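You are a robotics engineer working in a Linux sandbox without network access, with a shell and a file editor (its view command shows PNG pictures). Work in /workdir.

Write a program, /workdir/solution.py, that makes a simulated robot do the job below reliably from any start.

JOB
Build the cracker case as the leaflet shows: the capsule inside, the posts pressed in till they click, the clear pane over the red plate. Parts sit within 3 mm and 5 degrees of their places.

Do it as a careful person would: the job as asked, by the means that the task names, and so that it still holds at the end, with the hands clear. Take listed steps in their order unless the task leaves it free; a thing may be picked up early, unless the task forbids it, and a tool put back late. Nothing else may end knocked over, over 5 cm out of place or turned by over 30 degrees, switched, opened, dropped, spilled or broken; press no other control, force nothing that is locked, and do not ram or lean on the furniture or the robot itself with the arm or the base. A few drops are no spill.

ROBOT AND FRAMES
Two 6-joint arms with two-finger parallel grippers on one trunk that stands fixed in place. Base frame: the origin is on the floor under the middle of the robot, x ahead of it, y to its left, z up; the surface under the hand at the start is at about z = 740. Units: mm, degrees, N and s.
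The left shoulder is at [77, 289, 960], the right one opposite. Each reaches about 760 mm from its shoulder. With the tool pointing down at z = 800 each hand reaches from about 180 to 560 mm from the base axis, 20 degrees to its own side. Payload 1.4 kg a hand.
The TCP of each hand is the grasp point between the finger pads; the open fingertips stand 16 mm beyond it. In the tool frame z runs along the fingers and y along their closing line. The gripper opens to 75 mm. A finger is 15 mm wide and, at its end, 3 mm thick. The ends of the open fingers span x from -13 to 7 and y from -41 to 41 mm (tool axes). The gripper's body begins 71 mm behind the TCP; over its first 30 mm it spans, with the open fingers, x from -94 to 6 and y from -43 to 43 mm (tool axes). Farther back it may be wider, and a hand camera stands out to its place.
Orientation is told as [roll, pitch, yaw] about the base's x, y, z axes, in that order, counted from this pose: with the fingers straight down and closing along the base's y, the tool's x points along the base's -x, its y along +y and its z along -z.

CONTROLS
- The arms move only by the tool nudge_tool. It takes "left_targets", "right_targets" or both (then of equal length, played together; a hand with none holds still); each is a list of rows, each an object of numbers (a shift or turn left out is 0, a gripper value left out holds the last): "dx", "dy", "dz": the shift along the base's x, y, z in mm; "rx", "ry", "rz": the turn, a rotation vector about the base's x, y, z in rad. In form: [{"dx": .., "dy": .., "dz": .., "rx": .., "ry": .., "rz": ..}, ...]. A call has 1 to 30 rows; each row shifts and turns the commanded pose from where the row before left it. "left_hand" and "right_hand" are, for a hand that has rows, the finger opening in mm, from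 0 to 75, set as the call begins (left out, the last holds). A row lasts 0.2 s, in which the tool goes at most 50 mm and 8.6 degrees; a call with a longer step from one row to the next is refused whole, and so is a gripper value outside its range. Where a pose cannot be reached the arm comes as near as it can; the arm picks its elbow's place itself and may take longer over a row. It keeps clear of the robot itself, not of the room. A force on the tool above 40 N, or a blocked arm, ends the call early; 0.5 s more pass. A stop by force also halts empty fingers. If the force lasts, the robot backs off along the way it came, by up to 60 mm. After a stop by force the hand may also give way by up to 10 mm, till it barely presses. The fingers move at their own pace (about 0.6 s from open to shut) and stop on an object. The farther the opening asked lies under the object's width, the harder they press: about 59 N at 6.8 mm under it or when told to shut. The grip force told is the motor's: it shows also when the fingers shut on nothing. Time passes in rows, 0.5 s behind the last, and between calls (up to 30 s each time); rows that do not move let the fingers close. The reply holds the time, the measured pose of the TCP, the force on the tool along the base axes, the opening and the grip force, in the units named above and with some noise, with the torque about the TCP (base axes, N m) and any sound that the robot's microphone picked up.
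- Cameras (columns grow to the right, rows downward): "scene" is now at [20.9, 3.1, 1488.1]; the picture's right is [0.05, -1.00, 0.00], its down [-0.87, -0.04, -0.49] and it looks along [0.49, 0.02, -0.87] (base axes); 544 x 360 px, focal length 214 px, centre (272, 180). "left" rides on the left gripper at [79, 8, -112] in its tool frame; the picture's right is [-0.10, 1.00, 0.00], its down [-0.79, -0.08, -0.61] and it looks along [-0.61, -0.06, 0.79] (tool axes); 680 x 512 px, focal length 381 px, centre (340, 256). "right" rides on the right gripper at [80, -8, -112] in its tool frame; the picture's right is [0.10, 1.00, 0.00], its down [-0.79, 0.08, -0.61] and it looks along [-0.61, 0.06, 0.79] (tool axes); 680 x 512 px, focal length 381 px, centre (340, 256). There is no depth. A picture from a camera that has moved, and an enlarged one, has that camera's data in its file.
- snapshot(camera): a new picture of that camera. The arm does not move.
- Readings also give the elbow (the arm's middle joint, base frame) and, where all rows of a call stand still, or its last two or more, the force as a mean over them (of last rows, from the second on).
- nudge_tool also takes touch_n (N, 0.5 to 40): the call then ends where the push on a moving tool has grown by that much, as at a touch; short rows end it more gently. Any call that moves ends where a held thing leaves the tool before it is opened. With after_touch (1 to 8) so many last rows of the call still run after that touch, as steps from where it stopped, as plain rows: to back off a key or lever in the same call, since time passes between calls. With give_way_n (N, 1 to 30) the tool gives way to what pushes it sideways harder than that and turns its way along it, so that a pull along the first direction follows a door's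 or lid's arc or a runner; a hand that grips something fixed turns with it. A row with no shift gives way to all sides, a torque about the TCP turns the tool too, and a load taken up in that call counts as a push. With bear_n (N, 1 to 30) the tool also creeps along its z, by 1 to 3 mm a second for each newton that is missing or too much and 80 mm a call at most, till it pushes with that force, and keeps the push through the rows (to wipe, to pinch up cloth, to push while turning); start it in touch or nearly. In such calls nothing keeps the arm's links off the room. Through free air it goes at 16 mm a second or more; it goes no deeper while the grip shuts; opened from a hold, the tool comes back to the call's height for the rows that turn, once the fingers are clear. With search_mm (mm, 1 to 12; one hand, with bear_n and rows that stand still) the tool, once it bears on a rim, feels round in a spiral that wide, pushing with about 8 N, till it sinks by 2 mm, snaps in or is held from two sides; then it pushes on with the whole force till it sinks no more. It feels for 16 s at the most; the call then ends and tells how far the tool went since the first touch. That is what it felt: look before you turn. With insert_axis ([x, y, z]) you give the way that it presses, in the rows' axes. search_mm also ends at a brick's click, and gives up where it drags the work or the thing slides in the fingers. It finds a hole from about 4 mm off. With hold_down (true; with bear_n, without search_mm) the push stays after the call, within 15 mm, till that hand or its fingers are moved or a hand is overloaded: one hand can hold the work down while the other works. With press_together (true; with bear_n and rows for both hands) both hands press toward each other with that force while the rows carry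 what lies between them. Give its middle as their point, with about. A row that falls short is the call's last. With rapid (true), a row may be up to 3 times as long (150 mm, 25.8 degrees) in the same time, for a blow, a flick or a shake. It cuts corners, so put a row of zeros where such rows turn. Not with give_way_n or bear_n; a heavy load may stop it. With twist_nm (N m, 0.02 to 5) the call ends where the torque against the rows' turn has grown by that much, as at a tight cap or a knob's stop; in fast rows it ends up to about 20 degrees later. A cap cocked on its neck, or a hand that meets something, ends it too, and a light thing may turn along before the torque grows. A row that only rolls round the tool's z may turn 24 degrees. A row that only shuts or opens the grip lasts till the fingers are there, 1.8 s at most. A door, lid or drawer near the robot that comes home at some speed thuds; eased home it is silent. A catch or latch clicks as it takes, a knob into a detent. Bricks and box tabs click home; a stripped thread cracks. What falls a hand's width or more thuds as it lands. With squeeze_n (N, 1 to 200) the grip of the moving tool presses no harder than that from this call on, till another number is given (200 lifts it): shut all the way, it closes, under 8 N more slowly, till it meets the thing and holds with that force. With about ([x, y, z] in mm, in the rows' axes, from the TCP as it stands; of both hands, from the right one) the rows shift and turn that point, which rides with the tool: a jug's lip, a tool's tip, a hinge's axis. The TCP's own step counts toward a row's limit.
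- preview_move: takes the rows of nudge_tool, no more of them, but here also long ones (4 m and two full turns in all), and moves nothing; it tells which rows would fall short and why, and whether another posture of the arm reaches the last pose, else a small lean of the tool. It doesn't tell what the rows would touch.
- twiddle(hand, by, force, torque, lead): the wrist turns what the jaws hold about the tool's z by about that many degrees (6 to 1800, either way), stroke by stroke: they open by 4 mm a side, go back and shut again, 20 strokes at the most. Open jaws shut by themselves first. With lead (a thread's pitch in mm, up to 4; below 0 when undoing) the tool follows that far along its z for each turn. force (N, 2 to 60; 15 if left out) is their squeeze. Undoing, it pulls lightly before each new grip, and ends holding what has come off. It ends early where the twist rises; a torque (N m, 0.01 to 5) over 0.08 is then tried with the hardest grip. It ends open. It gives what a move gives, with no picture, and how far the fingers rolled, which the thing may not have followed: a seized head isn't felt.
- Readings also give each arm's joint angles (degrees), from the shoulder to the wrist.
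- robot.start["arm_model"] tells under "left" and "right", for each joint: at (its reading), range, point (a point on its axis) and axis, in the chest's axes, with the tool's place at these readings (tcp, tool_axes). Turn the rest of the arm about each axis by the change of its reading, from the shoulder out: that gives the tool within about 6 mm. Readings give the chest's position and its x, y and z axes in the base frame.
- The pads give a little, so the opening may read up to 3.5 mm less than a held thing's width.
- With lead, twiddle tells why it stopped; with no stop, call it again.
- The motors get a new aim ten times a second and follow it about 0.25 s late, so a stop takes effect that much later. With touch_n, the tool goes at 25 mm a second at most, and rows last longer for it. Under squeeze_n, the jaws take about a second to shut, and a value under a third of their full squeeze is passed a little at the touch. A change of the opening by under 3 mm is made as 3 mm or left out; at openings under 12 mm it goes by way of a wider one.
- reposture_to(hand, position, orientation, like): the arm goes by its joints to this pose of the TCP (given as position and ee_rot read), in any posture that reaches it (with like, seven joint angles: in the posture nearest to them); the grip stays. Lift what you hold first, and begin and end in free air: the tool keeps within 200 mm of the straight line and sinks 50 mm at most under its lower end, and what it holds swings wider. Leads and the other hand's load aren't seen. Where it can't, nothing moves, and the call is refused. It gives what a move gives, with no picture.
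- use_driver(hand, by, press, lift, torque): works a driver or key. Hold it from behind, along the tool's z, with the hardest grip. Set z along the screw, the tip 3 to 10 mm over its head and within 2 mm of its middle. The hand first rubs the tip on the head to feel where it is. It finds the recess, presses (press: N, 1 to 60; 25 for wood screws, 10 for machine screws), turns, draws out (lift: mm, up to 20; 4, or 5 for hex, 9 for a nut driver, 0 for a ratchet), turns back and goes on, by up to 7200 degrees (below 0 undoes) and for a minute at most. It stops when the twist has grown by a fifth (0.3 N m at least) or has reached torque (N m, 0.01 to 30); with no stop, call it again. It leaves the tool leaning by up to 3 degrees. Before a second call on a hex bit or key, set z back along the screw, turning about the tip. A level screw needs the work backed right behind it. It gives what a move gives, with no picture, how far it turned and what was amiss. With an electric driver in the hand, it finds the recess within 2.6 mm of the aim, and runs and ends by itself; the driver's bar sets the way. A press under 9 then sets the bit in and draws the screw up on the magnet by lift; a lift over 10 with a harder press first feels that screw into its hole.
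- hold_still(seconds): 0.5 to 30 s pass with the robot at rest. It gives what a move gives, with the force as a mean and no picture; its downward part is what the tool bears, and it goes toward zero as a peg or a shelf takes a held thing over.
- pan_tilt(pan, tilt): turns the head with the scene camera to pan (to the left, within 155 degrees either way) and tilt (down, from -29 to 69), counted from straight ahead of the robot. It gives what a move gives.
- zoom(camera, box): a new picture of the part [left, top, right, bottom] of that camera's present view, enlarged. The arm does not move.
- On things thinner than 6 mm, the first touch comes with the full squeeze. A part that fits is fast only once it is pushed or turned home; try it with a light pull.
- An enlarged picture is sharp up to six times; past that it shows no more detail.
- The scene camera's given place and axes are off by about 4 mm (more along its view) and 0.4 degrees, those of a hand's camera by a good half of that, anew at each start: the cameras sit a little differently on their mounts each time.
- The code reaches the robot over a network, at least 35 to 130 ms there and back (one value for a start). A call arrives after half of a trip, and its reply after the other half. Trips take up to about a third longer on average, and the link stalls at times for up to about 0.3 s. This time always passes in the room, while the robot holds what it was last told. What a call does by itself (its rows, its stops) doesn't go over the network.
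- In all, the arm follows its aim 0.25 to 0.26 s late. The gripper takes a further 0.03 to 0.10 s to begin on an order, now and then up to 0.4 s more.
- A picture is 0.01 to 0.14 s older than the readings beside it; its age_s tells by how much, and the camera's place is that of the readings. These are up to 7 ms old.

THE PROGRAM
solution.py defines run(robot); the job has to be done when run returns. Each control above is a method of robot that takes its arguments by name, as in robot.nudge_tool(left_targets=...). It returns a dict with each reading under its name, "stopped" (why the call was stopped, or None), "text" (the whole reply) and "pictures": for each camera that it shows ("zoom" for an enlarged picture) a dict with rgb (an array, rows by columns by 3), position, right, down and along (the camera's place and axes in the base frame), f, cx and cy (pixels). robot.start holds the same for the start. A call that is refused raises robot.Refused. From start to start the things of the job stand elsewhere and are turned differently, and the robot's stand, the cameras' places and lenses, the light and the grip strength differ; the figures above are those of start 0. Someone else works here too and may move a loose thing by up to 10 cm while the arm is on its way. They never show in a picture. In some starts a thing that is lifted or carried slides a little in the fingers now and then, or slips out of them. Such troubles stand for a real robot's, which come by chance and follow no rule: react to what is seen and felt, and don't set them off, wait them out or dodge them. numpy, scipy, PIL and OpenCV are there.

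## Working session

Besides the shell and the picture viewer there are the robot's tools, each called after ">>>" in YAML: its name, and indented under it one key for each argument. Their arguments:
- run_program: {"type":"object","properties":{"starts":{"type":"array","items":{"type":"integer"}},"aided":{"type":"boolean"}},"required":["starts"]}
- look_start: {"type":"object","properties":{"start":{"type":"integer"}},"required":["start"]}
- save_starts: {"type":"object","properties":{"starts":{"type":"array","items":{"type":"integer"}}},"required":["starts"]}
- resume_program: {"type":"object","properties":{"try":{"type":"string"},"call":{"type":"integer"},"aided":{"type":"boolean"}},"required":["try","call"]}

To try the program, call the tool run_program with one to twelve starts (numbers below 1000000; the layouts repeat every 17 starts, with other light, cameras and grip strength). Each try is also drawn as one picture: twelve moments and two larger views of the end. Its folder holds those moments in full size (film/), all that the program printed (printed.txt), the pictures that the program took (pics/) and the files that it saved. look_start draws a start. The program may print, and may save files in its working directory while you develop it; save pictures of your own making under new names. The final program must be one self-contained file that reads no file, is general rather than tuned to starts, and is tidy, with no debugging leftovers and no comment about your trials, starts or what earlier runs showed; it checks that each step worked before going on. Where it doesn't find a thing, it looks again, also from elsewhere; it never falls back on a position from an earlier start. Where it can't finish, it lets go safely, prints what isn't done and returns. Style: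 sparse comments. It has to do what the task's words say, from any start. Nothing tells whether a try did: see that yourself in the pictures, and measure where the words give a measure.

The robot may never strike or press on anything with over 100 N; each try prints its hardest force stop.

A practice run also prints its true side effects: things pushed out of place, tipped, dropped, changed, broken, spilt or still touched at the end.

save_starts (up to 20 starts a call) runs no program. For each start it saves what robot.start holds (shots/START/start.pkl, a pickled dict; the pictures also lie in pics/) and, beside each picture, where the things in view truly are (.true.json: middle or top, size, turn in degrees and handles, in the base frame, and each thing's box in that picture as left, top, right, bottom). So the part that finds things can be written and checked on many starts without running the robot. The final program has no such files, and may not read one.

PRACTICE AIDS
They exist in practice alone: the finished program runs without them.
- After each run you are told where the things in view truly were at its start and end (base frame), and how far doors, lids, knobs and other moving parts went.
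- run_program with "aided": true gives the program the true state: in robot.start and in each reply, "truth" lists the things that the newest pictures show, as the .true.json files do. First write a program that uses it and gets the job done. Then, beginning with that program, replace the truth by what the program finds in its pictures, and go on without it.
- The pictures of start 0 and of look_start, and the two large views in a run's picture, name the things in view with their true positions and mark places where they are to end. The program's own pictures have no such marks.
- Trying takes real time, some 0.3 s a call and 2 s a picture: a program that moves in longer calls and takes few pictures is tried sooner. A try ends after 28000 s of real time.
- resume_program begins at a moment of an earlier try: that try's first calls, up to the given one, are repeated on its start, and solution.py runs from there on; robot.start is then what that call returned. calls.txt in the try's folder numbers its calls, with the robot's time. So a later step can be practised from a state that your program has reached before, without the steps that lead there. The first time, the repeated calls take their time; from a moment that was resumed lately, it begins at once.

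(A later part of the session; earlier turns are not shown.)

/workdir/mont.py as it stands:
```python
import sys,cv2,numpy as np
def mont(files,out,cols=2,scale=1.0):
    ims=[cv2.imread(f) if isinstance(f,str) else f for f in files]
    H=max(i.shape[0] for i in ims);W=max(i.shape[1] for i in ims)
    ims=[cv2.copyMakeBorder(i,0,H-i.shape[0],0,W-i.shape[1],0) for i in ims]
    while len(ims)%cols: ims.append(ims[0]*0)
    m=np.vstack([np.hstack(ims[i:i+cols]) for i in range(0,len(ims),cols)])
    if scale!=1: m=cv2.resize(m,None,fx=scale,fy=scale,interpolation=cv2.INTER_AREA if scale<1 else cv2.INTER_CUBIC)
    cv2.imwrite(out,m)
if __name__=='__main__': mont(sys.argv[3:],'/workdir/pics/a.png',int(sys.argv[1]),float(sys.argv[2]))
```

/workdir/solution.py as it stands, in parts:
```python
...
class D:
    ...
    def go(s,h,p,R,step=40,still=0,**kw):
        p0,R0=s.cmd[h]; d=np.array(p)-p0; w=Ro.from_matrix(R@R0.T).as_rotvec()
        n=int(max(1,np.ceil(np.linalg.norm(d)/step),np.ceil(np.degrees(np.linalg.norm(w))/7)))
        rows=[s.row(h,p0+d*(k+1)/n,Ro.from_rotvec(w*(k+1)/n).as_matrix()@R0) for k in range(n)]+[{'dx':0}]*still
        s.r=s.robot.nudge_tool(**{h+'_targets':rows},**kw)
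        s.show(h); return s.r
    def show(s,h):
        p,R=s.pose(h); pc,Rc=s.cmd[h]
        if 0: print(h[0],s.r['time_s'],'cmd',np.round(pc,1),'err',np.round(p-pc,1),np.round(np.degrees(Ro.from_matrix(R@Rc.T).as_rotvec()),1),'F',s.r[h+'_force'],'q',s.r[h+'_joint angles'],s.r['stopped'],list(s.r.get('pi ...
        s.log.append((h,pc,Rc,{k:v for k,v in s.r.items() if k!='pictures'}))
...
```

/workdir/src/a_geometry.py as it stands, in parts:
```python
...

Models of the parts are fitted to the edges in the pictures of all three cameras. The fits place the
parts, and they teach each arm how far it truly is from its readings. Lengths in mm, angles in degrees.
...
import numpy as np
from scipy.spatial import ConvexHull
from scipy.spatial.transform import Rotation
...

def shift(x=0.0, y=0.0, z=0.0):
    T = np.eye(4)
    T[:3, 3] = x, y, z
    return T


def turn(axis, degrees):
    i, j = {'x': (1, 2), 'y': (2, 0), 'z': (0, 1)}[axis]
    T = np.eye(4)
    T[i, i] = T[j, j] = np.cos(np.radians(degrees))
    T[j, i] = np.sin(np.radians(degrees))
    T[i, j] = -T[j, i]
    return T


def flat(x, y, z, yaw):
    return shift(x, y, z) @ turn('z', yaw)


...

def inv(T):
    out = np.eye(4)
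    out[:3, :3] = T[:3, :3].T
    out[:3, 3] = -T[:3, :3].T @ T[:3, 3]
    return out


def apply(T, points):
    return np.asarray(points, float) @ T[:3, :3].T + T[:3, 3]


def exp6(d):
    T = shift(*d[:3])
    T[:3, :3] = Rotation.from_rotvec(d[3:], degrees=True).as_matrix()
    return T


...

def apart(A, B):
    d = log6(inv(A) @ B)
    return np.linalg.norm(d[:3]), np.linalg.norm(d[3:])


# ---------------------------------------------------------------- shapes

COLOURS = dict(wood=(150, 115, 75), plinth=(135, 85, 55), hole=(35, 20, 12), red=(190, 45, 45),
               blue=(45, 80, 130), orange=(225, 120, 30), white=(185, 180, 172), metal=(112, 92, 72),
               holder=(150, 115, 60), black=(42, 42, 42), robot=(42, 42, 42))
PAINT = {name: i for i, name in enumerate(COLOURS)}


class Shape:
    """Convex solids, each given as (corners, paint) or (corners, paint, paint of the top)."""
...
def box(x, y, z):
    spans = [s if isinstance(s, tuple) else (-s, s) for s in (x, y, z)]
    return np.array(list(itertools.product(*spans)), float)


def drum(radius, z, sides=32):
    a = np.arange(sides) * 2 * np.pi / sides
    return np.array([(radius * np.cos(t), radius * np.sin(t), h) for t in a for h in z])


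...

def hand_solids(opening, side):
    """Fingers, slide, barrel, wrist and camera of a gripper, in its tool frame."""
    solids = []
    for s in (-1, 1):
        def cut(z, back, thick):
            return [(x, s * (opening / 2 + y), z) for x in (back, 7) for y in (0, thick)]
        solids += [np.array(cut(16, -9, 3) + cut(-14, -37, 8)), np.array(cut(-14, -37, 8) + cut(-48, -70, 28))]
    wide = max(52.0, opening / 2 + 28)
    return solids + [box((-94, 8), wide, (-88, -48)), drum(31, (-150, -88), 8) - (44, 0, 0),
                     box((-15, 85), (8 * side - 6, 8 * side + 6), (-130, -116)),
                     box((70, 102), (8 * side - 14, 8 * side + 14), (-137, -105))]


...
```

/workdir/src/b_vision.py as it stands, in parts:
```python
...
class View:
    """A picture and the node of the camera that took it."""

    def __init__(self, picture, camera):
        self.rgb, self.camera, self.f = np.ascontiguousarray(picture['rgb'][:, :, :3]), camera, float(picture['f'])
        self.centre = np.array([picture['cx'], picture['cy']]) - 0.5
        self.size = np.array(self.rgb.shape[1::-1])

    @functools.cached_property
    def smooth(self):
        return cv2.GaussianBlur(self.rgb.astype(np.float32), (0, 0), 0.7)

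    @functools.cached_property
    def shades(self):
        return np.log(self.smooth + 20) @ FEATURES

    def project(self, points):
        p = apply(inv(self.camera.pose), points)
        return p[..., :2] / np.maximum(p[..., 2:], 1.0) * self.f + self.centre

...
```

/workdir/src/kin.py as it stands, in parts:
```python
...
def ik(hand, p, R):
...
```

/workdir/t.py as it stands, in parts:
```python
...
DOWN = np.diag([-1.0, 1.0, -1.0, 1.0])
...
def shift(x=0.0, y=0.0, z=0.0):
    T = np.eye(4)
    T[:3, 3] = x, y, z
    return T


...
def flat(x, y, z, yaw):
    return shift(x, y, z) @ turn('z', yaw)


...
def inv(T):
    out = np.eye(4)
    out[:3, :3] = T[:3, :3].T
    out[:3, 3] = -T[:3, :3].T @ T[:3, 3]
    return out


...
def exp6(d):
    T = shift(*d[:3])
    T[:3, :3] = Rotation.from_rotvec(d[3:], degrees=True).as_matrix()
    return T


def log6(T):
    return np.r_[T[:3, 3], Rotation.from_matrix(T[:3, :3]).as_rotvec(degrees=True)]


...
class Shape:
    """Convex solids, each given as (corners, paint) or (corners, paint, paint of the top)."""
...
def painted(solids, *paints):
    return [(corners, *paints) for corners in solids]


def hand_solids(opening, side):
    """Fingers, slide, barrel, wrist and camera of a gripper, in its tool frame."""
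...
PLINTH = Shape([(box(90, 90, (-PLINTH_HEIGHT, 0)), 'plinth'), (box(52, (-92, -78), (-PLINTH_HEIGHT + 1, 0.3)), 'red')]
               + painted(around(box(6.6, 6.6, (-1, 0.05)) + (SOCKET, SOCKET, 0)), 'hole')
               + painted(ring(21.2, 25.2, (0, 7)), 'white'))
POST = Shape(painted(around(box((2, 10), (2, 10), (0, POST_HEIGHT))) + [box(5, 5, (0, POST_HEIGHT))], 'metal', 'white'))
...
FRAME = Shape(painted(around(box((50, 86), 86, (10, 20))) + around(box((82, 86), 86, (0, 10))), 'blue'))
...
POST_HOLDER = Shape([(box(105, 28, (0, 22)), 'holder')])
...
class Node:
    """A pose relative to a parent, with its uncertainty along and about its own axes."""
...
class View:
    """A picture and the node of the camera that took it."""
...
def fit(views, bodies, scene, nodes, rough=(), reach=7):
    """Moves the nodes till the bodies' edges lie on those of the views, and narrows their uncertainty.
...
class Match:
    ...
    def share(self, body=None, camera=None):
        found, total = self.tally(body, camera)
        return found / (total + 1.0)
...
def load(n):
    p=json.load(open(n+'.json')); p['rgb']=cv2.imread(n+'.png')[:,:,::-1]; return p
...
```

```bash
cd /workdir && cat > tb.py <<'E'
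import json,pickle,time,dbg
import kinmod as K
np.set_printoptions(precision=2,suppress=True,linewidth=200)
def campose(p):
    T=shift(*p['position']); T[:3,:3]=Rotation.from_matrix(np.array([p['right'],p['down'],p['along']]).T).as_matrix(); return T
def rd(r,h):
    T=shift(*r[h+'_position']); T[:3,:3]=Rotation.from_euler('xyz',r[h+'_ee_rot'],degrees=True).as_matrix(); return T@DOWN
pl=Node(flat(435.68,133.93,764,176.75),0,shape=PLINTH,name='pl'); fr=Node(flat(381.68,351.6,740,-96.45),0,shape=FRAME,name='fr')
ph=Node(flat(335.82,-84.82,740,-82.3),0,shape=POST_HOLDER,name='ph'); posts=[Node(shift(x,0,22),0,ph,POST,'post') for x in (-78,-26,26,78)]
things=[pl,fr,ph]+posts
out=pickle.load(open('runs/009_start6/sweep.pkl','rb'))
h='left'
Ms=np.array([log6(inv(rd(r,h))@campose(p)) for _,_,_,r,p in out]); print(Ms.mean(0),Ms.std(0)); M=exp6(Ms.mean(0))
corr=exp6(np.array([-4.63,-2.05,0.76,-1.26,-2.46,-0.83])); res=[]
for i,(j,o,q,r,p) in enumerate(out):
    T=campose(p)@inv(M)
    hand=Node(T@corr,(3,1),shape=Shape(painted(hand_solids(75,1),'robot'))); c=Node(M,0,hand); W=View(p,c)
    m=fit([W],[pl],things+[hand],[hand],rough=[(W,things,hand)] if i==0 else [])
    corr=inv(T)@hand.T
    qr=K.ik(h,T[:3,3],T[:3,:3]); qt=K.ik(h,hand.T[:3,3],hand.T[:3,:3])
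    res.append((j,o,q,qr,qt,T,hand.T.copy(),r,m.share()))
pickle.dump(res,open('sw.pkl','wb'))
E
(echo "import numpy as np
from scipy.spatial.transform import Rotation as Ro
DOWN=np.diag([-1.,1,-1])"; cat src/kin.py) > kinmod.py
cat src/a_geometry.py src/b_vision.py tb.py > t.py && python3 t.py && python3 - <<'E'
import pickle,numpy as np
np.set_printoptions(precision=2,suppress=True,linewidth=200)
try:
    import matplotlib; matplotlib.use('Agg'); import matplotlib.pyplot as plt; print('mpl')
except Exception as e: print(e)
res=pickle.load(open('/workdir/sw.pkl','rb'))
I=[0,1,3,4,5,6]
for j,o,q,qr,qt,T,Tt,r,s in res:
    print(j,'%5.1f'%o,'read-cmd0 %5.2f'%(qr[j]-q[j]+o),'true-read',(qt-qr)[I],'dp',Tt[:3,3]-T[:3,3])
E
```

```text
[  79.72    7.32 -112.13  -28.49  -31.3    91.69] [0.15 0.19 0.16 0.04 0.04 0.03]
No module named 'matplotlib'
0   3.0 read-cmd0  2.80 true-read [ 0.53 -1.49  2.62 -3.65  1.3   1.36] dp [ 4.  -3.2 -1.8]
0   2.0 read-cmd0  2.44 true-read [ 0.79 -1.42  2.5  -3.59  1.27  1.34] dp [ 3.34 -5.05 -1.8 ]
0   1.5 read-cmd0  1.68 true-read [ 0.9  -1.49  2.64 -3.67  1.51  1.55] dp [ 3.14 -5.15 -1.91]
0   1.0 read-cmd0  1.40 true-read [ 0.87 -1.6   2.84 -3.8   1.43  1.47] dp [ 2.94 -5.03 -1.96]
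0   0.5 read-cmd0  0.68 true-read [ 0.86 -1.59  2.78 -3.76  1.48  1.51] dp [ 3.16 -4.86 -1.83]
0   0.0 read-cmd0 -0.02 true-read [ 0.88 -1.6   2.84 -3.82  1.49  1.55] dp [ 3.17 -4.92 -1.96]
0  -0.5 read-cmd0 -0.21 true-read [ 0.9  -1.64  2.86 -3.81  1.54  1.52] dp [ 3.14 -4.91 -1.75]
0  -1.0 read-cmd0 -0.91 true-read [ 0.99 -1.73  3.01 -3.91  1.66  1.69] dp [ 2.85 -5.17 -1.76]
0  -1.5 read-cmd0 -1.46 true-read [ 0.91 -1.89  3.25 -4.08  1.57  1.57] dp [ 2.91 -4.7  -1.63]
0  -2.5 read-cmd0 -2.24 true-read [ 0.88 -2.09  3.56 -4.28  1.5   1.46] dp [ 2.63 -4.45 -1.57]
0  -2.0 read-cmd0 -2.07 true-read [ 0.69 -1.95  3.32 -4.07  1.45  1.43] dp [ 3.16 -3.29 -1.45]
0  -1.5 read-cmd0 -1.67 true-read [ 0.52 -1.77  3.07 -3.94  1.43  1.44] dp [ 3.95 -2.39 -1.77]
0  -1.0 read-cmd0 -1.26 true-read [ 0.61 -1.93  3.34 -4.1   1.56  1.55] dp [ 3.42 -2.56 -1.72]
0  -0.5 read-cmd0 -0.81 true-read [ 0.53 -1.69  2.94 -3.87  1.47  1.46] dp [ 4.11 -2.45 -1.78]
0   0.0 read-cmd0 -0.31 true-read [ 0.6  -1.6   2.84 -3.79  1.53  1.55] dp [ 3.97 -2.89 -1.97]
0   0.5 read-cmd0  0.27 true-read [ 0.51 -1.55  2.72 -3.72  1.37  1.39] dp [ 4.21 -2.74 -1.83]
0   1.0 read-cmd0  0.78 true-read [ 0.65 -1.72  3.03 -3.94  1.6   1.6 ] dp [ 3.74 -3.08 -1.93]
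0   1.5 read-cmd0  1.24 true-read [ 0.68 -1.69  3.02 -3.92  1.63  1.61] dp [ 3.56 -3.2  -2.08]
1   3.0 read-cmd0  2.45 true-read [ 0.8  -1.58  2.86 -3.92  1.38  1.4 ] dp [ 3.5  -4.65 -2.51]
1   2.0 read-cmd0  2.36 true-read [ 0.78 -1.56  2.91 -3.93  1.36  1.37] dp [ 3.33 -4.46 -2.76]
1   1.5 read-cmd0  2.28 true-read [ 0.76 -1.52  2.82 -3.9   1.33  1.36] dp [ 3.54 -4.44 -2.75]
1   1.0 read-cmd0  2.01 true-read [ 0.72 -1.57  2.96 -3.96  1.32  1.43] dp [ 3.36 -4.13 -2.88]
1   0.5 read-cmd0  1.58 true-read [ 0.81 -1.53  2.84 -3.83  1.35  1.4 ] dp [ 3.13 -4.65 -2.63]
1   0.0 read-cmd0  0.79 true-read [ 0.78 -1.41  2.55 -3.6   1.36  1.36] dp [ 3.49 -4.56 -2.14]
1  -0.5 read-cmd0  0.62 true-read [ 0.82 -1.59  2.86 -3.83  1.36  1.43] dp [ 3.15 -4.71 -2.22]
1  -1.0 read-cmd0 -0.39 true-read [ 0.82 -1.53  2.82 -3.81  1.42  1.48] dp [ 3.22 -4.65 -2.34]
1  -1.5 read-cmd0 -0.44 true-read [ 0.7  -1.45  2.61 -3.65  1.33  1.36] dp [ 3.74 -4.15 -2.04]
1  -2.5 read-cmd0 -1.24 true-read [ 0.88 -1.7   3.06 -3.96  1.6   1.58] dp [ 3.01 -4.63 -2.08]
1  -2.0 read-cmd0 -1.33 true-read [ 0.82 -1.54  2.76 -3.75  1.48  1.53] dp [ 3.38 -4.57 -1.96]
1  -1.5 read-cmd0 -1.35 true-read [ 0.7  -1.4   2.5  -3.56  1.41  1.42] dp [ 3.87 -3.97 -1.85]
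1  -1.0 read-cmd0 -1.28 true-read [ 0.86 -1.63  2.86 -3.85  1.62  1.66] dp [ 3.44 -4.65 -1.8 ]
1  -0.5 read-cmd0 -0.74 true-read [ 0.72 -1.51  2.65 -3.65  1.45  1.48] dp [ 3.73 -4.02 -1.68]
1   0.0 read-cmd0 -0.55 true-read [ 0.76 -1.76  3.04 -3.96  1.44  1.45] dp [ 3.42 -4.19 -1.61]
1   0.5 read-cmd0 -0.09 true-read [ 0.77 -1.51  2.67 -3.69  1.44  1.49] dp [ 3.53 -4.4  -1.9 ]
1   1.0 read-cmd0  0.51 true-read [ 0.78 -1.61  2.84 -3.85  1.4   1.44] dp [ 3.48 -4.48 -1.97]
1   1.5 read-cmd0  0.96 true-read [ 0.95 -1.73  3.06 -4.01  1.61  1.67] dp [ 3.   -5.1  -2.09]
3   3.0 read-cmd0  3.19 true-read [ 0.74 -1.59  2.91 -4.04  1.41  1.42] dp [ 3.7  -3.94 -3.07]
3   2.0 read-cmd0  2.53 true-read [ 0.69 -1.48  2.79 -3.92  1.35  1.38] dp [ 3.76 -3.82 -3.16]
3   1.5 read-cmd0  2.16 true-read [ 0.75 -1.42  2.66 -3.77  1.42  1.41] dp [ 3.6  -4.06 -2.98]
3   1.0 read-cmd0  1.74 true-read [ 0.68 -1.46  2.7  -3.79  1.34  1.37] dp [ 3.77 -3.86 -2.7 ]
3   0.5 read-cmd0  1.03 true-read [ 0.82 -1.59  2.9  -3.87  1.45  1.47] dp [ 3.09 -4.42 -2.53]
3   0.0 read-cmd0 -0.12 true-read [ 0.76 -1.59  2.92 -3.91  1.41  1.47] dp [ 3.37 -4.28 -2.48]
3  -0.5 read-cmd0 -0.70 true-read [ 0.88 -1.85  3.26 -4.11  1.55  1.58] dp [ 2.88 -4.64 -2.01]
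3  -1.0 read-cmd0 -0.69 true-read [ 0.92 -1.93  3.46 -4.26  1.67  1.72] dp [ 2.7  -4.64 -2.17]
3  -1.5 read-cmd0 -1.07 true-read [ 0.85 -1.8   3.25 -4.1   1.59  1.62] dp [ 3.   -4.44 -2.13]
3  -2.5 read-cmd0 -1.98 true-read [ 0.82 -2.01  3.54 -4.22  1.51  1.46] dp [ 2.56 -4.2  -1.68]
3  -2.0 read-cmd0 -1.97 true-read [ 0.85 -1.93  3.39 -4.14  1.55  1.49] dp [ 2.75 -4.37 -1.63]
3  -1.5 read-cmd0 -1.87 true-read [ 0.73 -1.92  3.36 -4.13  1.45  1.44] dp [ 3.06 -3.83 -1.59]
3  -1.0 read-cmd0 -1.02 true-read [ 0.85 -1.68  2.99 -3.91  1.48  1.48] dp [ 3.1  -4.72 -1.89]
3  -0.5 read-cmd0 -0.50 true-read [ 0.92 -1.81  3.21 -4.07  1.61  1.62] dp [ 2.81 -4.79 -1.96]
3   0.0 read-cmd0 -0.19 true-read [ 0.85 -1.67  3.01 -3.97  1.49  1.5 ] dp [ 3.17 -4.65 -2.21]
3   0.5 read-cmd0  0.74 true-read [ 0.83 -1.66  2.99 -3.99  1.57  1.6 ] dp [ 3.38 -4.41 -2.35]
3   1.0 read-cmd0  0.76 true-read [ 0.77 -1.4   2.55 -3.67  1.43  1.46] dp [ 3.78 -4.36 -2.4 ]
3   1.5 read-cmd0  1.25 true-read [ 0.71 -1.54  2.77 -3.84  1.33  1.37] dp [ 3.69 -4.07 -2.4 ]
4   3.0 read-cmd0  2.38 true-read [ 0.69 -1.54  2.84 -3.92  1.41  1.48] dp [ 3.78 -3.73 -3.11]
4   2.0 read-cmd0  1.70 true-read [ 0.68 -1.37  2.48 -3.57  1.28  1.35] dp [ 3.78 -4.01 -2.48]
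4   1.5 read-cmd0  1.11 true-read [ 0.63 -1.48  2.65 -3.34  1.31  1.41] dp [ 2.52 -3.07 -2.03]
4   1.0 read-cmd0  1.28 true-read [ 0.62 -1.53  2.75 -3.77  1.35  1.4 ] dp [ 3.89 -3.48 -2.37]
4   0.5 read-cmd0  0.55 true-read [ 0.76 -1.45  2.61 -3.65  1.47  1.5 ] dp [ 3.65 -4.14 -2.21]
4   0.0 read-cmd0  0.04 true-read [ 0.74 -1.47  2.63 -3.64  1.4   1.49] dp [ 3.54 -4.23 -2.04]
4  -0.5 read-cmd0 -0.79 true-read [ 0.84 -1.66  2.96 -3.87  1.6   1.63] dp [ 3.12 -4.31 -1.97]
4  -1.0 read-cmd0 -0.46 true-read [ 0.86 -1.86  3.31 -4.14  1.62  1.66] dp [ 2.9  -4.35 -1.99]
4  -1.5 read-cmd0 -1.42 true-read [ 0.74 -1.93  3.41 -4.19  1.52  1.51] dp [ 2.95 -3.71 -1.74]
4  -2.5 read-cmd0 -2.32 true-read [ 0.71 -1.89  3.29 -4.08  1.43  1.45] dp [ 3.08 -3.77 -1.3 ]
4  -2.0 read-cmd0 -2.46 true-read [ 0.78 -1.86  3.31 -4.14  1.47  1.44] dp [ 2.97 -4.18 -1.66]
4  -1.5 read-cmd0 -1.94 true-read [ 0.91 -1.77  3.23 -4.12  1.64  1.54] dp [ 2.88 -4.67 -2.11]
4  -1.0 read-cmd0 -1.52 true-read [ 0.76 -1.86  3.28 -4.08  1.55  1.54] dp [ 2.92 -3.78 -1.79]
4  -0.5 read-cmd0 -0.88 true-read [ 0.79 -1.69  3.05 -4.02  1.53  1.55] dp [ 3.41 -4.23 -2.16]
4   0.0 read-cmd0 -0.48 true-read [ 0.72 -1.54  2.79 -3.83  1.4   1.44] dp [ 3.69 -4.1  -2.21]
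4   0.5 read-cmd0  0.02 true-read [ 0.72 -1.42  2.58 -3.66  1.48  1.48] dp [ 3.87 -3.92 -2.23]
4   1.0 read-cmd0  0.25 true-read [ 0.82 -1.5   2.75 -3.83  1.62  1.61] dp [ 3.73 -4.32 -2.51]
4   1.5 read-cmd0  1.48 true-read [ 0.67 -1.49  2.75 -3.84  1.41  1.45] dp [ 4.01 -3.71 -2.73]
5   3.0 read-cmd0  2.69 true-read [ 0.84 -1.64  2.91 -3.82  1.47  1.55] dp [ 3.07 -4.57 -1.92]
5   2.0 read-cmd0  2.09 true-read [ 0.81 -1.77  3.13 -4.    1.57  1.58] dp [ 3.15 -4.11 -1.97]
5   1.5 read-cmd0  1.71 true-read [ 0.78 -1.6   2.87 -3.99  1.58  1.53] dp [ 4.12 -4.22 -2.2 ]
5   1.0 read-cmd0  1.21 true-read [ 0.89 -1.78  3.2  -4.07  1.64  1.66] dp [ 2.96 -4.49 -2.24]
5   0.5 read-cmd0  0.71 true-read [ 0.86 -1.59  2.91 -3.87  1.68  1.65] dp [ 3.28 -4.3  -2.35]
5   0.0 read-cmd0  0.23 true-read [ 0.8  -1.68  3.07 -3.95  1.61  1.65] dp [ 3.12 -3.96 -2.43]
5  -0.5 read-cmd0 -0.37 true-read [ 0.79 -1.56  2.81 -3.8   1.48  1.45] dp [ 3.43 -4.23 -2.23]
5  -1.0 read-cmd0 -0.38 true-read [ 0.58 -1.41  2.6  -3.66  1.42  1.35] dp [ 4.2  -3.03 -2.38]
5  -1.5 read-cmd0 -1.14 true-read [ 0.69 -1.52  2.78 -3.74  1.55  1.48] dp [ 3.63 -3.36 -2.43]
5  -2.5 read-cmd0 -1.92 true-read [ 0.63 -1.4   2.58 -3.63  1.57  1.46] dp [ 4.05 -3.04 -2.46]
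5  -2.0 read-cmd0 -1.90 true-read [ 0.74 -1.4   2.55 -3.61  1.54  1.49] dp [ 3.73 -3.87 -2.36]
5  -1.5 read-cmd0 -1.74 true-read [ 0.74 -1.5   2.74 -3.79  1.51  1.53] dp [ 3.7  -3.97 -2.51]
5  -1.0 read-cmd0 -1.41 true-read [ 0.71 -1.51  2.72 -3.75  1.48  1.48] dp [ 3.74 -3.77 -2.21]
5  -0.5 read-cmd0 -0.95 true-read [ 0.8  -1.65  2.95 -3.92  1.53  1.57] dp [ 3.35 -4.29 -2.19]
5   0.0 read-cmd0 -0.23 true-read [ 0.69 -1.4   2.56 -3.64  1.37  1.46] dp [ 3.82 -4.02 -2.23]
5   0.5 read-cmd0  0.16 true-read [ 0.83 -1.68  3.04 -3.98  1.5   1.65] dp [ 3.14 -4.56 -2.27]
5   1.0 read-cmd0  0.85 true-read [ 0.77 -1.54  2.83 -3.81  1.52  1.59] dp [ 3.46 -4.1  -2.3 ]
5   1.5 read-cmd0  1.27 true-read [ 0.81 -1.66  2.97 -3.91  1.58  1.68] dp [ 3.3  -4.26 -2.09]
6   3.0 read-cmd0  2.78 true-read [ 0.69 -1.61  2.89 -3.87  1.49  1.46] dp [ 3.82 -3.64 -2.19]
6   2.0 read-cmd0  2.40 true-read [ 0.66 -1.52  2.74 -3.73  1.44  1.44] dp [ 3.85 -3.54 -2.08]
6   1.5 read-cmd0  1.95 true-read [ 0.71 -1.51  2.71 -3.73  1.43  1.46] dp [ 3.78 -4.02 -2.03]
6   1.0 read-cmd0  1.64 true-read [ 0.71 -1.52  2.75 -3.76  1.52  1.57] dp [ 3.79 -3.83 -2.19]
6   0.5 read-cmd0  1.03 true-read [ 0.73 -1.44  2.58 -3.67  1.54  1.56] dp [ 4.04 -3.97 -2.05]
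6   0.0 read-cmd0  0.35 true-read [ 0.76 -1.65  2.93 -3.87  1.53  1.62] dp [ 3.46 -4.02 -1.95]
6  -0.5 read-cmd0 -0.28 true-read [ 0.87 -1.74  3.12 -4.03  1.65  1.71] dp [ 3.1  -4.5  -2.16]
6  -1.0 read-cmd0 -0.51 true-read [ 0.78 -1.78  3.19 -4.07  1.48  1.59] dp [ 3.09 -4.22 -2.21]
6  -1.5 read-cmd0 -1.14 true-read [ 0.88 -1.69  3.02 -3.93  1.64  1.69] dp [ 3.07 -4.51 -2.06]
6  -2.5 read-cmd0 -2.06 true-read [ 0.9  -1.65  2.95 -3.9   1.7   1.68] dp [ 3.15 -4.56 -2.06]
6  -2.0 read-cmd0 -2.08 true-read [ 0.9  -1.68  2.99 -3.95  1.65  1.65] dp [ 3.19 -4.69 -2.07]
6  -1.5 read-cmd0 -1.85 true-read [ 0.89 -1.8   3.2  -4.1   1.62  1.59] dp [ 3.02 -4.57 -2.12]
6  -1.0 read-cmd0 -1.27 true-read [ 0.92 -1.82  3.17 -4.06  1.66  1.6 ] dp [ 3.   -4.69 -1.82]
6  -0.5 read-cmd0 -0.79 true-read [ 0.97 -1.83  3.24 -4.09  1.68  1.62] dp [ 2.74 -4.91 -2.01]
6   0.0 read-cmd0 -0.63 true-read [ 0.85 -1.75  3.08 -3.99  1.61  1.59] dp [ 3.18 -4.39 -1.97]
6   0.5 read-cmd0 -0.05 true-read [ 0.85 -1.73  3.1  -4.01  1.59  1.56] dp [ 3.19 -4.4  -2.15]
6   1.0 read-cmd0  0.59 true-read [ 0.75 -1.57  2.8  -3.82  1.52  1.49] dp [ 3.75 -4.05 -2.05]
6   1.5 read-cmd0  1.17 true-read [ 0.67 -1.45  2.63 -3.68  1.37  1.3 ] dp [ 3.94 -3.79 -2.2 ]
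```

```bash
cd /workdir && python3 - <<'E'
import pickle,numpy as np
from scipy.spatial.transform import Rotation as Ro
np.set_printoptions(precision=1,suppress=True,linewidth=200)
res=pickle.load(open('/workdir/sw.pkl','rb'))
c=np.array([435,134,764,1.]); a=np.radians(-23.5); R=np.array([[np.cos(a),np.sin(a),0],[-np.sin(a),np.cos(a),0],[0,0,1]])
E=np.array([R@(Tt@np.linalg.inv(T)@c-c)[:3] for j,o,q,qr,qt,T,Tt,r,s in res]).reshape(6,18,3)
Y=np.array([Ro.from_matrix(Tt[:3,:3]@T[:3,:3].T).as_rotvec(degrees=True)@R.T for j,o,q,qr,qt,T,Tt,r,s in res]).reshape(6,18,3)
for j in range(6):
    print(j,'rad',E[j,:,0]); print('  tan',E[j,:,1]); print('  up ',E[j,:,2])
np.set_printoptions(precision=2)
print('yaw j0',Y[0,:,2]); print('yaw j5',Y[5,:,2]); print('roll',Y[4,:,0]); print('pitch',Y[3,:,1])
E
```

```text
0 rad [9.5 9.8 9.7 9.6 9.7 9.8 9.8 9.7 9.8 9.6 9.4 9.7 9.4 9.8 9.7 9.8 9.6 9.4]
  tan [ 0.8 -1.2 -0.9 -0.9 -0.5 -0.5 -0.4 -0.5 -0.2 -0.1  1.   2.2  2.   2.1  1.8  1.6  1.5  1.3]
  up  [-1.4 -1.5 -1.7 -1.8 -1.8 -2.1 -1.9 -2.1 -2.1 -2.1 -2.  -2.2 -2.1 -2.  -2.1 -1.9 -1.9 -2. ]
1 rad [ 9.2  8.9  9.1  8.9  9.   9.3  9.3  9.6  9.9  9.9 10.1 10.1 10.4 10.  10.1  9.8  9.7  9.5]
  tan [-0.7 -0.6 -0.5 -0.3 -0.8 -0.5 -0.7 -0.4  0.1 -0.  -0.1  0.5  0.2  0.5  0.1 -0.1 -0.3 -0.7]
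  up  [-2.4 -2.7 -2.6 -2.8 -2.6 -2.2 -2.3 -2.5 -2.1 -2.2 -2.1 -2.  -2.  -1.8 -1.8 -2.  -2.1 -2.1]
2 rad [9.3 9.2 9.1 9.3 9.  9.5 9.5 9.4 9.5 9.2 9.4 9.5 9.6 9.4 9.6 9.6 9.7 9.6]
  tan [ 0.3  0.4  0.2  0.3 -0.3 -0.1 -0.4 -0.3 -0.1 -0.2 -0.2  0.2 -0.5 -0.5 -0.4  0.1  0.   0.1]
  up  [-2.4 -2.7 -2.6 -2.5 -2.4 -2.6 -2.2 -2.4 -2.4 -2.2 -2.1 -2.1 -2.2 -2.2 -2.4 -2.3 -2.3 -2.2]
3 rad [9.7 9.5 7.5 9.6 9.5 9.5 9.2 9.4 9.1 9.2 9.2 9.3 9.  9.6 9.7 9.6 9.8 9.9]
  tan [ 0.9  0.3  0.6  0.9  0.3  0.   0.  -0.1  0.3  0.  -0.3 -0.5  0.2  0.1  0.1  0.6  0.4  0.9]
  up  [-2.5 -2.1 -1.9 -2.2 -2.2 -2.1 -2.2 -2.2 -2.1 -1.9 -2.2 -2.6 -2.1 -2.3 -2.3 -2.2 -2.5 -2.5]
4 rad [ 9.5  9.6 10.6  9.5  9.5  9.2  9.5  9.6  9.1  9.3  9.3  9.5  9.5  9.5  9.6  9.5  9.5  9.6]
  tan [-0.3  0.3  0.6 -0.   0.4  0.5  0.1  1.4  1.1  1.6  0.7  0.6  0.6  0.1  0.2 -0.3  0.3  0.2]
  up  [-2.1 -2.1 -2.3 -2.4 -2.4 -2.5 -2.3 -2.4 -2.4 -2.3 -2.3 -2.4 -2.2 -2.2 -2.3 -2.3 -2.4 -2.2]
5 rad [ 9.8  9.6  9.8  9.7 10.   9.6  9.6  9.5  9.5  9.5  9.7  9.6  9.7  9.5  9.6  9.6  9.9  9.8]
  tan [ 0.9  0.8  0.3  0.7  0.7  0.4  0.  -0.   0.   0.1 -0.1 -0.1 -0.1 -0.4  0.1  0.1  0.5  0.6]
  up  [-2.3 -2.2 -2.2 -2.3 -2.2 -2.1 -2.3 -2.4 -2.2 -2.2 -2.2 -2.3 -2.  -2.2 -2.1 -2.3 -2.2 -2.3]
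yaw j0 [0.87 0.58 0.7  0.64 0.69 0.72 0.66 0.75 0.71 0.62 0.79 0.95 0.98 0.97 0.99 0.91 0.99 0.98]
yaw j5 [0.8  0.81 0.78 0.89 0.86 0.89 0.88 0.83 0.84 0.82 0.78 0.73 0.72 0.69 0.77 0.75 0.77 0.66]
roll [1.45 1.55 1.56 1.62 1.65 1.59 1.47 1.4  1.53 1.55 1.52 1.49 1.45 1.5  1.34 1.47 1.49 1.56]
pitch [-2.64 -2.48 -2.19 -2.57 -2.51 -2.5  -2.59 -2.72 -2.73 -2.71 -2.72 -2.69 -2.68 -2.69 -2.6  -2.52 -2.61 -2.61]
```

```bash
cd /workdir && python3 - <<'E'
import cv2,json,numpy as np
from mont import mont
ims=[]
for n in range(17):
    p=json.load(open(f'shots/{n}/pics/000_scene.json')); im=cv2.imread(f'shots/{n}/pics/000_scene.png')
    q=np.array([p['right'],p['down'],p['along']])@(np.array([500,-20,780])-p['position']); u=q[:2]/q[2]*p['f']+[p['cx'],p['cy']]
    ims.append(cv2.getRectSubPix(im,(300,170),tuple(u)))
mont(ims,'pics/a.png',4,1.3)
E
ls runs/002_start6/pics | head -40; cat runs/002_start6/calls.txt | cut -c1-200 | head -20
```

```text
000_left.json
000_left.png
000_right.json
000_right.png
000_scene.json
000_scene.png
001_zoom.json
001_zoom.png
002_zoom.json
002_zoom.png
003_zoom.json
003_zoom.png
004_zoom.json
004_zoom.png
005_zoom.json
005_zoom.png
006_zoom.json
006_zoom.png
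007_zoom.json
007_zoom.png
008_zoom.json
008_zoom.png
009_zoom.json
009_zoom.png
010_zoom.json
010_zoom.png
011_zoom.json
011_zoom.png
012_zoom.json
012_zoom.png
013_zoom.json
013_zoom.png
014_zoom.json
014_zoom.png
1 0.0 s zoom
2 0.1 s zoom
3 0.2 s zoom
4 0.2 s zoom
5 0.3 s zoom
6 0.3 s zoom
7 0.4 s zoom
8 0.5 s zoom
9 0.5 s zoom
10 0.6 s zoom
11 0.6 s zoom
12 0.7 s zoom
13 0.7 s zoom
14 0.8 s zoom
```

View /workdir/pics/a.png

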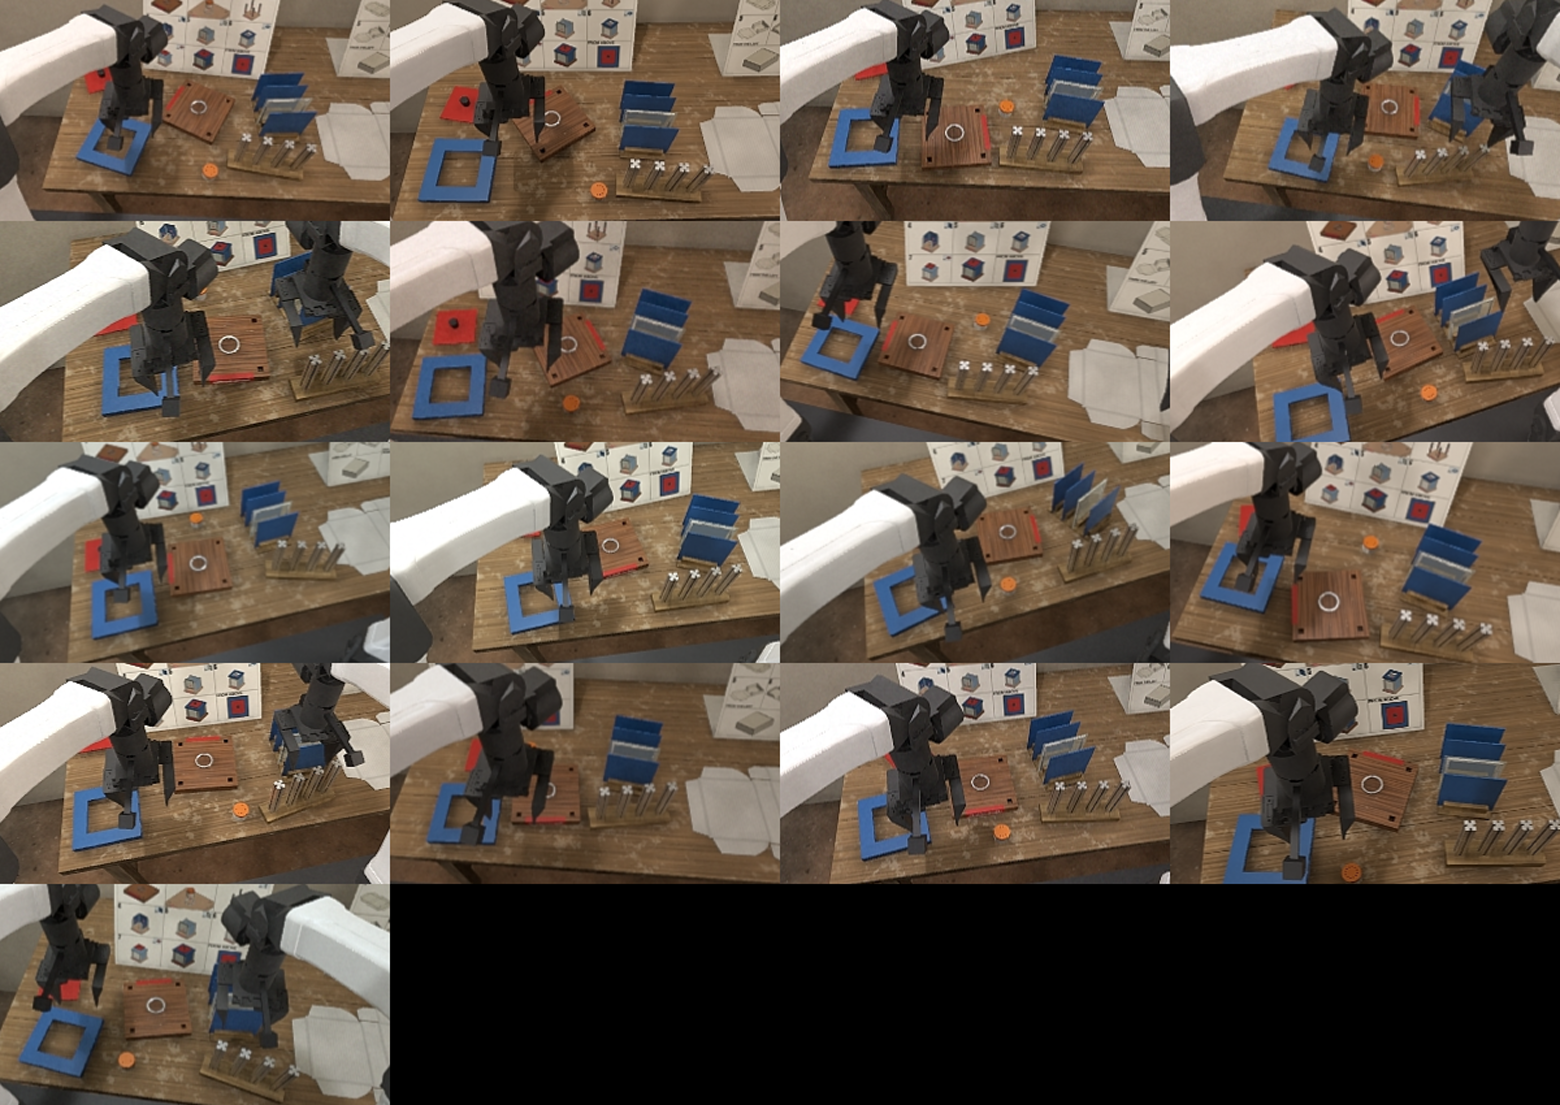

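```bash
cd /workdir && python3 - <<'E'
s=open('src/a_geometry.py').read()
a=s.index("def shift("); b=s.index("def flat(")
s=s[:a]+'''def shift(x=0.0, y=0.0, z=0.0):
    T = np.zeros(np.broadcast(x, y, z).shape + (4, 4)) + np.eye(4)
    T[..., 0, 3], T[..., 1, 3], T[..., 2, 3] = x, y, z
    return T


def turn(axis, degrees):
    i, j = {'x': (1, 2), 'y': (2, 0), 'z': (0, 1)}[axis]
    T = np.zeros(np.shape(degrees) + (4, 4)) + np.eye(4)
    T[..., i, i] = T[..., j, j] = np.cos(np.radians(degrees))
    T[..., j, i] = np.sin(np.radians(degrees))
    T[..., i, j] = -T[..., j, i]
    return T


'''+s[b:]
a=s.index("def inv("); b=s.index("def exp6(")
s=s[:a]+'''def inv(T):
    return np.linalg.inv(T)


def apply(T, points):
    points = np.asarray(points, float)
    if T.ndim == 2:
        return points @ T[:3, :3].T + T[:3, 3]
    return points @ np.swapaxes(T[..., :3, :3], -1, -2) + T[..., None, :3, 3]


'''+s[b:]
s=s.replace('''def apart(A, B):
    d = log6(inv(A) @ B)
    return np.linalg.norm(d[:3]), np.linalg.norm(d[3:])
''','''def apart(A, B):
    d = log6(inv(A) @ B)
    return np.linalg.norm(d[:3]), np.linalg.norm(d[3:])


def between(A, B, count):
    """Poses on the straight way from A to B, B being the last."""
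    d = log6(inv(A) @ B)
    return np.array([A @ exp6(d * (k + 1) / count) for k in range(count)])


def grid(*axes):
    return [a.ravel().astype(float) for a in np.meshgrid(*axes, indexing='ij')]
''')
open('src/a_geometry.py','w').write(s)
E
cat > src/c_arm.py <<'E'


# ---------------------------------------------------------------- the arms

# Joints: swing, shoulder, elbow, wrist pitch, wrist roll, spin.
RANGE = np.array([(-120, 120), (-60, 116), (22, 172), (-87, 87), (-86, 86), (-117, 117)], float)
AXES = (2, 1, 1, 1, 0, 2)
TOOL = DOWN @ shift(44, 0, 166.3)
ROW_KEYS = ('dx', 'dy', 'dz', 'rx', 'ry', 'rz')


def links(side, q):
    """The frames after each of the six joints, and the tool's."""
    q = np.moveaxis(np.asarray(q, float), -1, 0)
    steps = (shift(60, 300 * side, 960) @ turn('z', q[0]), shift(20) @ turn('y', q[1]),
             shift(z=264) @ turn('y', q[2] - 90), shift(245, 0, 60) @ turn('y', q[3] - 90),
             shift(z=-74) @ turn('x', q[4]), turn('z', q[5]), TOOL)
    return list(itertools.accumulate(steps, np.matmul))


def joints(side, T):
    """Joint angles for tool poses; out of reach, the elbow's falls below its range."""
    W = T @ inv(TOOL)
    x, y, z = W[..., 0, 3] - 60, W[..., 1, 3] - 300 * side, W[..., 2, 3] - 960
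    swing = np.arctan2(y, x)
    c, s = np.cos(swing)[..., None], np.sin(swing)[..., None]
    out, across = c * W[..., 0, :3] + s * W[..., 1, :3], c * W[..., 1, :3] - s * W[..., 0, :3]
    pitch = np.arctan2(out[..., 2], W[..., 2, 2])
    r, z = np.hypot(x, y) - 20 + 74 * np.sin(pitch), z + 74 * np.cos(pitch)
    upper, fore = 264.0, np.hypot(245, 60)
    cosine = (r * r + z * z - upper ** 2 - fore ** 2) / (2 * upper * fore)
    bend = np.arccos(np.clip(cosine, -1, 1)) - np.maximum(cosine - 1, 0)
    shoulder = np.arctan2(r, z) - np.arctan2(fore * np.sin(bend), upper + fore * np.cos(bend))
    elbow = bend + np.arctan2(60, 245)
    return np.degrees(np.stack([swing, shoulder, elbow, pitch + np.pi - shoulder - elbow,
                                -np.arcsin(np.clip(across[..., 2], -1, 1)),
                                np.arctan2(across[..., 0], across[..., 1])], -1))


def leeway(q):
    return np.minimum(q - RANGE[:, 0], RANGE[:, 1] - q).min(-1)


def moments(frames, point, force):
    """The torque about each joint (N m) of a force (N) at a point."""
    return np.array([F[:3, a] @ np.cross(point - F[:3, 3], force) for F, a in zip(frames, AXES)]) / 1000


def posture(side, q):
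    """The tool's motion for a degree of each joint, in its own axes, and the joints' load by the arm's weight."""
    frames = links(side, q)
    tool = frames[6]
    J = np.array([np.r_[np.radians(np.cross(F[:3, a], tool[:3, 3] - F[:3, 3])) @ tool[:3, :3], F[:3, a] @ tool[:3, :3]]
                  for F, a in zip(frames, AXES)]).T
    load = sum(moments(frames, point, (0, 0, -weight)) * (np.arange(6) < carriers) for point, weight, carriers in
               ((frames[2][:3, 3], 12, 2), (frames[3][:3, 3], 10, 3), (apply(tool, (-35, 0, -100)), 9, 6)))
    return J, load


def camera_pose(picture):
    T = shift(*picture['position'])
    T[:3, :3] = Rotation.from_matrix(np.array([picture[k] for k in ('right', 'down', 'along')]).T).as_matrix()
    return T


class Calibration:
    """How far the tool truly is from its reading: a Gaussian process over the joints' errors."""

    OFFSET = np.array([1.2, 1.2, 1.2, 1.5, 1.2, 1.2])
    SAG = np.array([0, 0.15, 0.25, 0.8, 0.8, 0.8])
    DRIFT = 0.3
    PLAY = np.array([0.15, 0.05, 0.05, 0.1, 0.1, 0.1])
    FIXED = np.array([1.5, 1.5, 2.0, 0.3, 0.3, 0.3])
    NOISE = np.array([0.4, 0.4, 0.4, 0.1, 0.1, 0.1])

    def __init__(self, side):
        self.side, self.samples, self.errors, self.noises = side, [], [], []

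    def kernel(self, A, B):
        (qa, Ja, la), (qb, Jb, lb) = (map(np.array, zip(*samples)) for samples in (A, B))
        near = np.exp(-0.5 * ((qa[:, None] - qb) ** 2).sum(-1) / 30 ** 2)[..., None]
        shared = self.OFFSET ** 2 + self.SAG ** 2 * la[:, None] * lb + self.DRIFT ** 2 * near
        K = np.einsum('aij,abj,bkj->aibk', Ja, shared, Jb) + np.diag(self.FIXED ** 2)[None, :, None]
        return K.reshape(6 * len(A), 6 * len(B))

    def jitter(self, J):
        return J * self.PLAY ** 2 @ J.T + np.diag(self.NOISE ** 2)

    def add(self, q, error, cov):
        J, load = posture(self.side, q)
        self.samples = self.samples[-59:] + [(q, J, load)]
        self.errors = self.errors[-59:] + [error]
        self.noises = self.noises[-59:] + [cov + self.jitter(J)]
        self.inverse = np.linalg.inv(self.kernel(self.samples, self.samples) + block_diag(*self.noises))

    def predict(self, q):
        sample = [(q, *posture(self.side, q))]
        error, cov = np.zeros(6), self.kernel(sample, sample) + self.jitter(sample[0][1])
        if self.samples:
            k = self.kernel(sample, self.samples)
            gain = k @ self.inverse
            error, cov = gain @ np.concatenate(self.errors), cov - gain @ k.T
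        return error, cov


class Arm:
    """One arm: its reading, the pose that it was told (aim), and where its hand truly is."""

    def __init__(self, name, robot):
        self.name, self.side, self.robot = name, 1 if name == 'left' else -1, robot
        self.calibration = Calibration(self.side)
        self.hand, self.held = Node(np.eye(4), name=name + ' hand'), None
        self.anchor, self.rest = np.zeros(6), np.zeros(6)
        self.take(robot.start)
        self.aim, self.opening = self.read.copy(), self.width
        self.camera = Node(inv(self.read) @ camera_pose(robot.start['pictures'][name]), 0, self.hand)

    def take(self, reply):
        read = shift(*reply[self.name + '_position'])
        read[:3, :3] = Rotation.from_euler('xyz', reply[self.name + '_ee_rot'], degrees=True).as_matrix()
        self.reply, self.width = reply, float(reply[self.name + '_gripper_width'])
        self.force = np.array(reply[self.name + '_force'], float)
        self.hand.shape = hand_shape(round(self.width / 2) * 2, self.side)
        self.place(read @ DOWN)

    def place(self, read):
        self.read, self.q = read, joints(self.side, read)
        self.hand.T = read @ self.error(self.q)
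        self.hand.cov = 2 * self.calibration.predict(self.q)[1]

    def error(self, q):
        near = np.exp(-0.5 * ((q - self.anchor) ** 2).sum() / 20 ** 2)
        return exp6(self.calibration.predict(q)[0] + near * self.rest)

    def learn(self):
        """Takes the hand's pose, as a fit has left it, for the truth."""
        error = log6(inv(self.read) @ self.hand.T)
        self.calibration.add(self.q, error, self.hand.cov)
        self.anchor, self.rest = self.q, error - self.calibration.predict(self.q)[0]

    def reading_for(self, pose):
        """The joint readings at which the hand truly has this pose."""
        q = joints(self.side, pose)
        for _ in range(3):
            q = joints(self.side, pose @ inv(self.error(np.clip(q, *RANGE.T))))
        return q

    @property
    def told(self):
        return joints(self.side, self.aim)

    def play(self, qs, opening=None, **options):
        """Tells the arm these joint angles, a row each."""
        if opening is not None:
            self.opening = options[self.name + '_hand'] = float(round(np.clip(opening, 0, 75), 1))
        poses = links(self.side, np.clip(qs, *RANGE.T))[6]
        rows, aim = [], self.aim
        for goal in poses:
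            distance, angle = apart(aim, goal)
            for pose in between(aim, goal, int(max(distance / 45, angle / 8)) + 1):
                step = np.round(pose[:3, 3] - aim[:3, 3], 1)
                spin = np.round(Rotation.from_matrix(pose[:3, :3] @ aim[:3, :3].T).as_rotvec(), 3)
                aim = aim.copy()
                aim[:3, 3] += step
                aim[:3, :3] = Rotation.from_rotvec(spin).as_matrix() @ aim[:3, :3]
                rows.append((dict(zip(ROW_KEYS, map(float, np.r_[step, spin]))), aim))
        for k in range(0, len(rows), 30):
            batch, aims = zip(*rows[k:k + 30])
            self.take(self.robot.nudge_tool(**{self.name + '_targets': list(batch)}, **options))
            self.aim = aims[-1]
            if self.reply['stopped']:
                self.resync()
                return False
        return True

    def resync(self):
        """Makes the aim known again after the robot has changed it by itself."""
        self.aim = self.read.copy()
        try:
            self.take(self.robot.reposture_to(hand=self.name, position=list(self.reply[self.name + '_position']),
                                              orientation=list(self.reply[self.name + '_ee_rot']),
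                                              like=list(self.reply[self.name + '_joint angles'])))
        except self.robot.Refused:
            pass

    def sweep(self, path, pace=5.0, **options):
        """Follows a path of joint angles from the present aim, easing in and out."""
        path = np.vstack([self.told, path])
        length = np.r_[0, np.cumsum(np.abs(np.diff(path, axis=0) * (1, 1, 1, 0.8, 0.8, 0.7)).max(1) + 1e-6)]
        count = int(length[-1] / pace * 1.3) + 3
        t = np.arange(1, count + 1) / count
        s = length[-1] * (t - np.sin(2 * np.pi * t) / (4 * np.pi))
        return self.play(np.array([np.interp(s, length, column) for column in path.T]).T, **options)

    def grip(self, opening, rows=4, **options):
        return self.play([self.told] * rows, opening, **options)
E
python3 - <<'E'
s=open('/workdir/src/a_geometry.py').read()
s=s.replace("from scipy.spatial import ConvexHull","from scipy.linalg import block_diag\nfrom scipy.spatial import ConvexHull")
s=s.replace('''def hand_solids(opening, side):''','''@functools.cache
def hand_shape(opening, side):''')
s=s.replace('''    return solids + [box((-94, 8), wide, (-88, -48)), drum(31, (-150, -88), 8) - (44, 0, 0),
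                     box((-15, 85), (8 * side - 6, 8 * side + 6), (-130, -116)),
                     box((70, 102), (8 * side - 14, 8 * side + 14), (-137, -105))]
''','''    solids += [box((-94, 8), wide, (-88, -48)), drum(31, (-150, -88), 8) - (44, 0, 0),
               box((-15, 85), (8 * side - 6, 8 * side + 6), (-130, -116)),
               box((70, 102), (8 * side - 14, 8 * side + 14), (-137, -105))]
    return Shape(painted(solids, 'robot'))
''')
open('/workdir/src/a_geometry.py','w').write(s)
E
cat > ex.py <<'E'

import pickle
np.set_printoptions(precision=1,suppress=True,linewidth=200)
def run(robot):
    L,R=Arm('left',robot),Arm('right',robot)
    for a in (L,R):
        park=np.array([70*a.side,-5,100,80,0,0.])
        up=a.q+(0,-12,0,8,0,0)
        a.sweep([up,park]); 
    r=robot.pan_tilt(pan=0,tilt=56)
    p=robot.snapshot(camera='scene')['pictures']['scene']
    v=View(p,Node(camera_pose(p))); out=[p]
    def zoom(pts):
        u=v.project(np.array(pts,float)); c=(u.min(0)+u.max(0))/2; h=((u.max(0)-u.min(0))/v.size).max()*v.size/2
        b=[int(x) for x in np.r_[np.maximum(c-h,0),np.minimum(c+h,v.size)]]
        out.append(robot.zoom(camera='scene',box=b)['pictures']['zoom'])
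    zoom(box((200,780),(0,520),(740,780))); zoom(box((200,720),(-480,40),(740,890)))
    pickle.dump(out,open('survey.pkl','wb'))
E
cat src/a_geometry.py src/b_vision.py src/c_arm.py ex.py > solution.py; python3 -c "
from solution import *
import kinmod as K
q=np.array([20,30,80,50,10,40.]); T=links(-1,q)[6]; print(joints(-1,T),K.ik('right',T[:3,3],T[:3,:3])); print(posture(-1,q))"
```

```text
[20. 30. 80. 50. 10. 40.] [ 20.  30.   0.  80.  50.  80. -40.]
(array([[-5. ,  3.2,  5.1,  3.2, -1.9,  0. ],
       [ 6. ,  1.2,  3.5,  2.8,  2.2, -0.8],
       [ 1.4,  6.8,  3.3, -0.6,  0.5,  0. ],
       [-0.4, -0.6, -0.6, -0.6, -0.8,  0. ],
       [-0.1,  0.8,  0.8,  0.8, -0.6,  0. ],
       [-0.9,  0.2,  0.2,  0.2,  0. , -1. ]]), array([ 0. ,  9.2,  5.1,  0.4, -0. , -0. ]))
```

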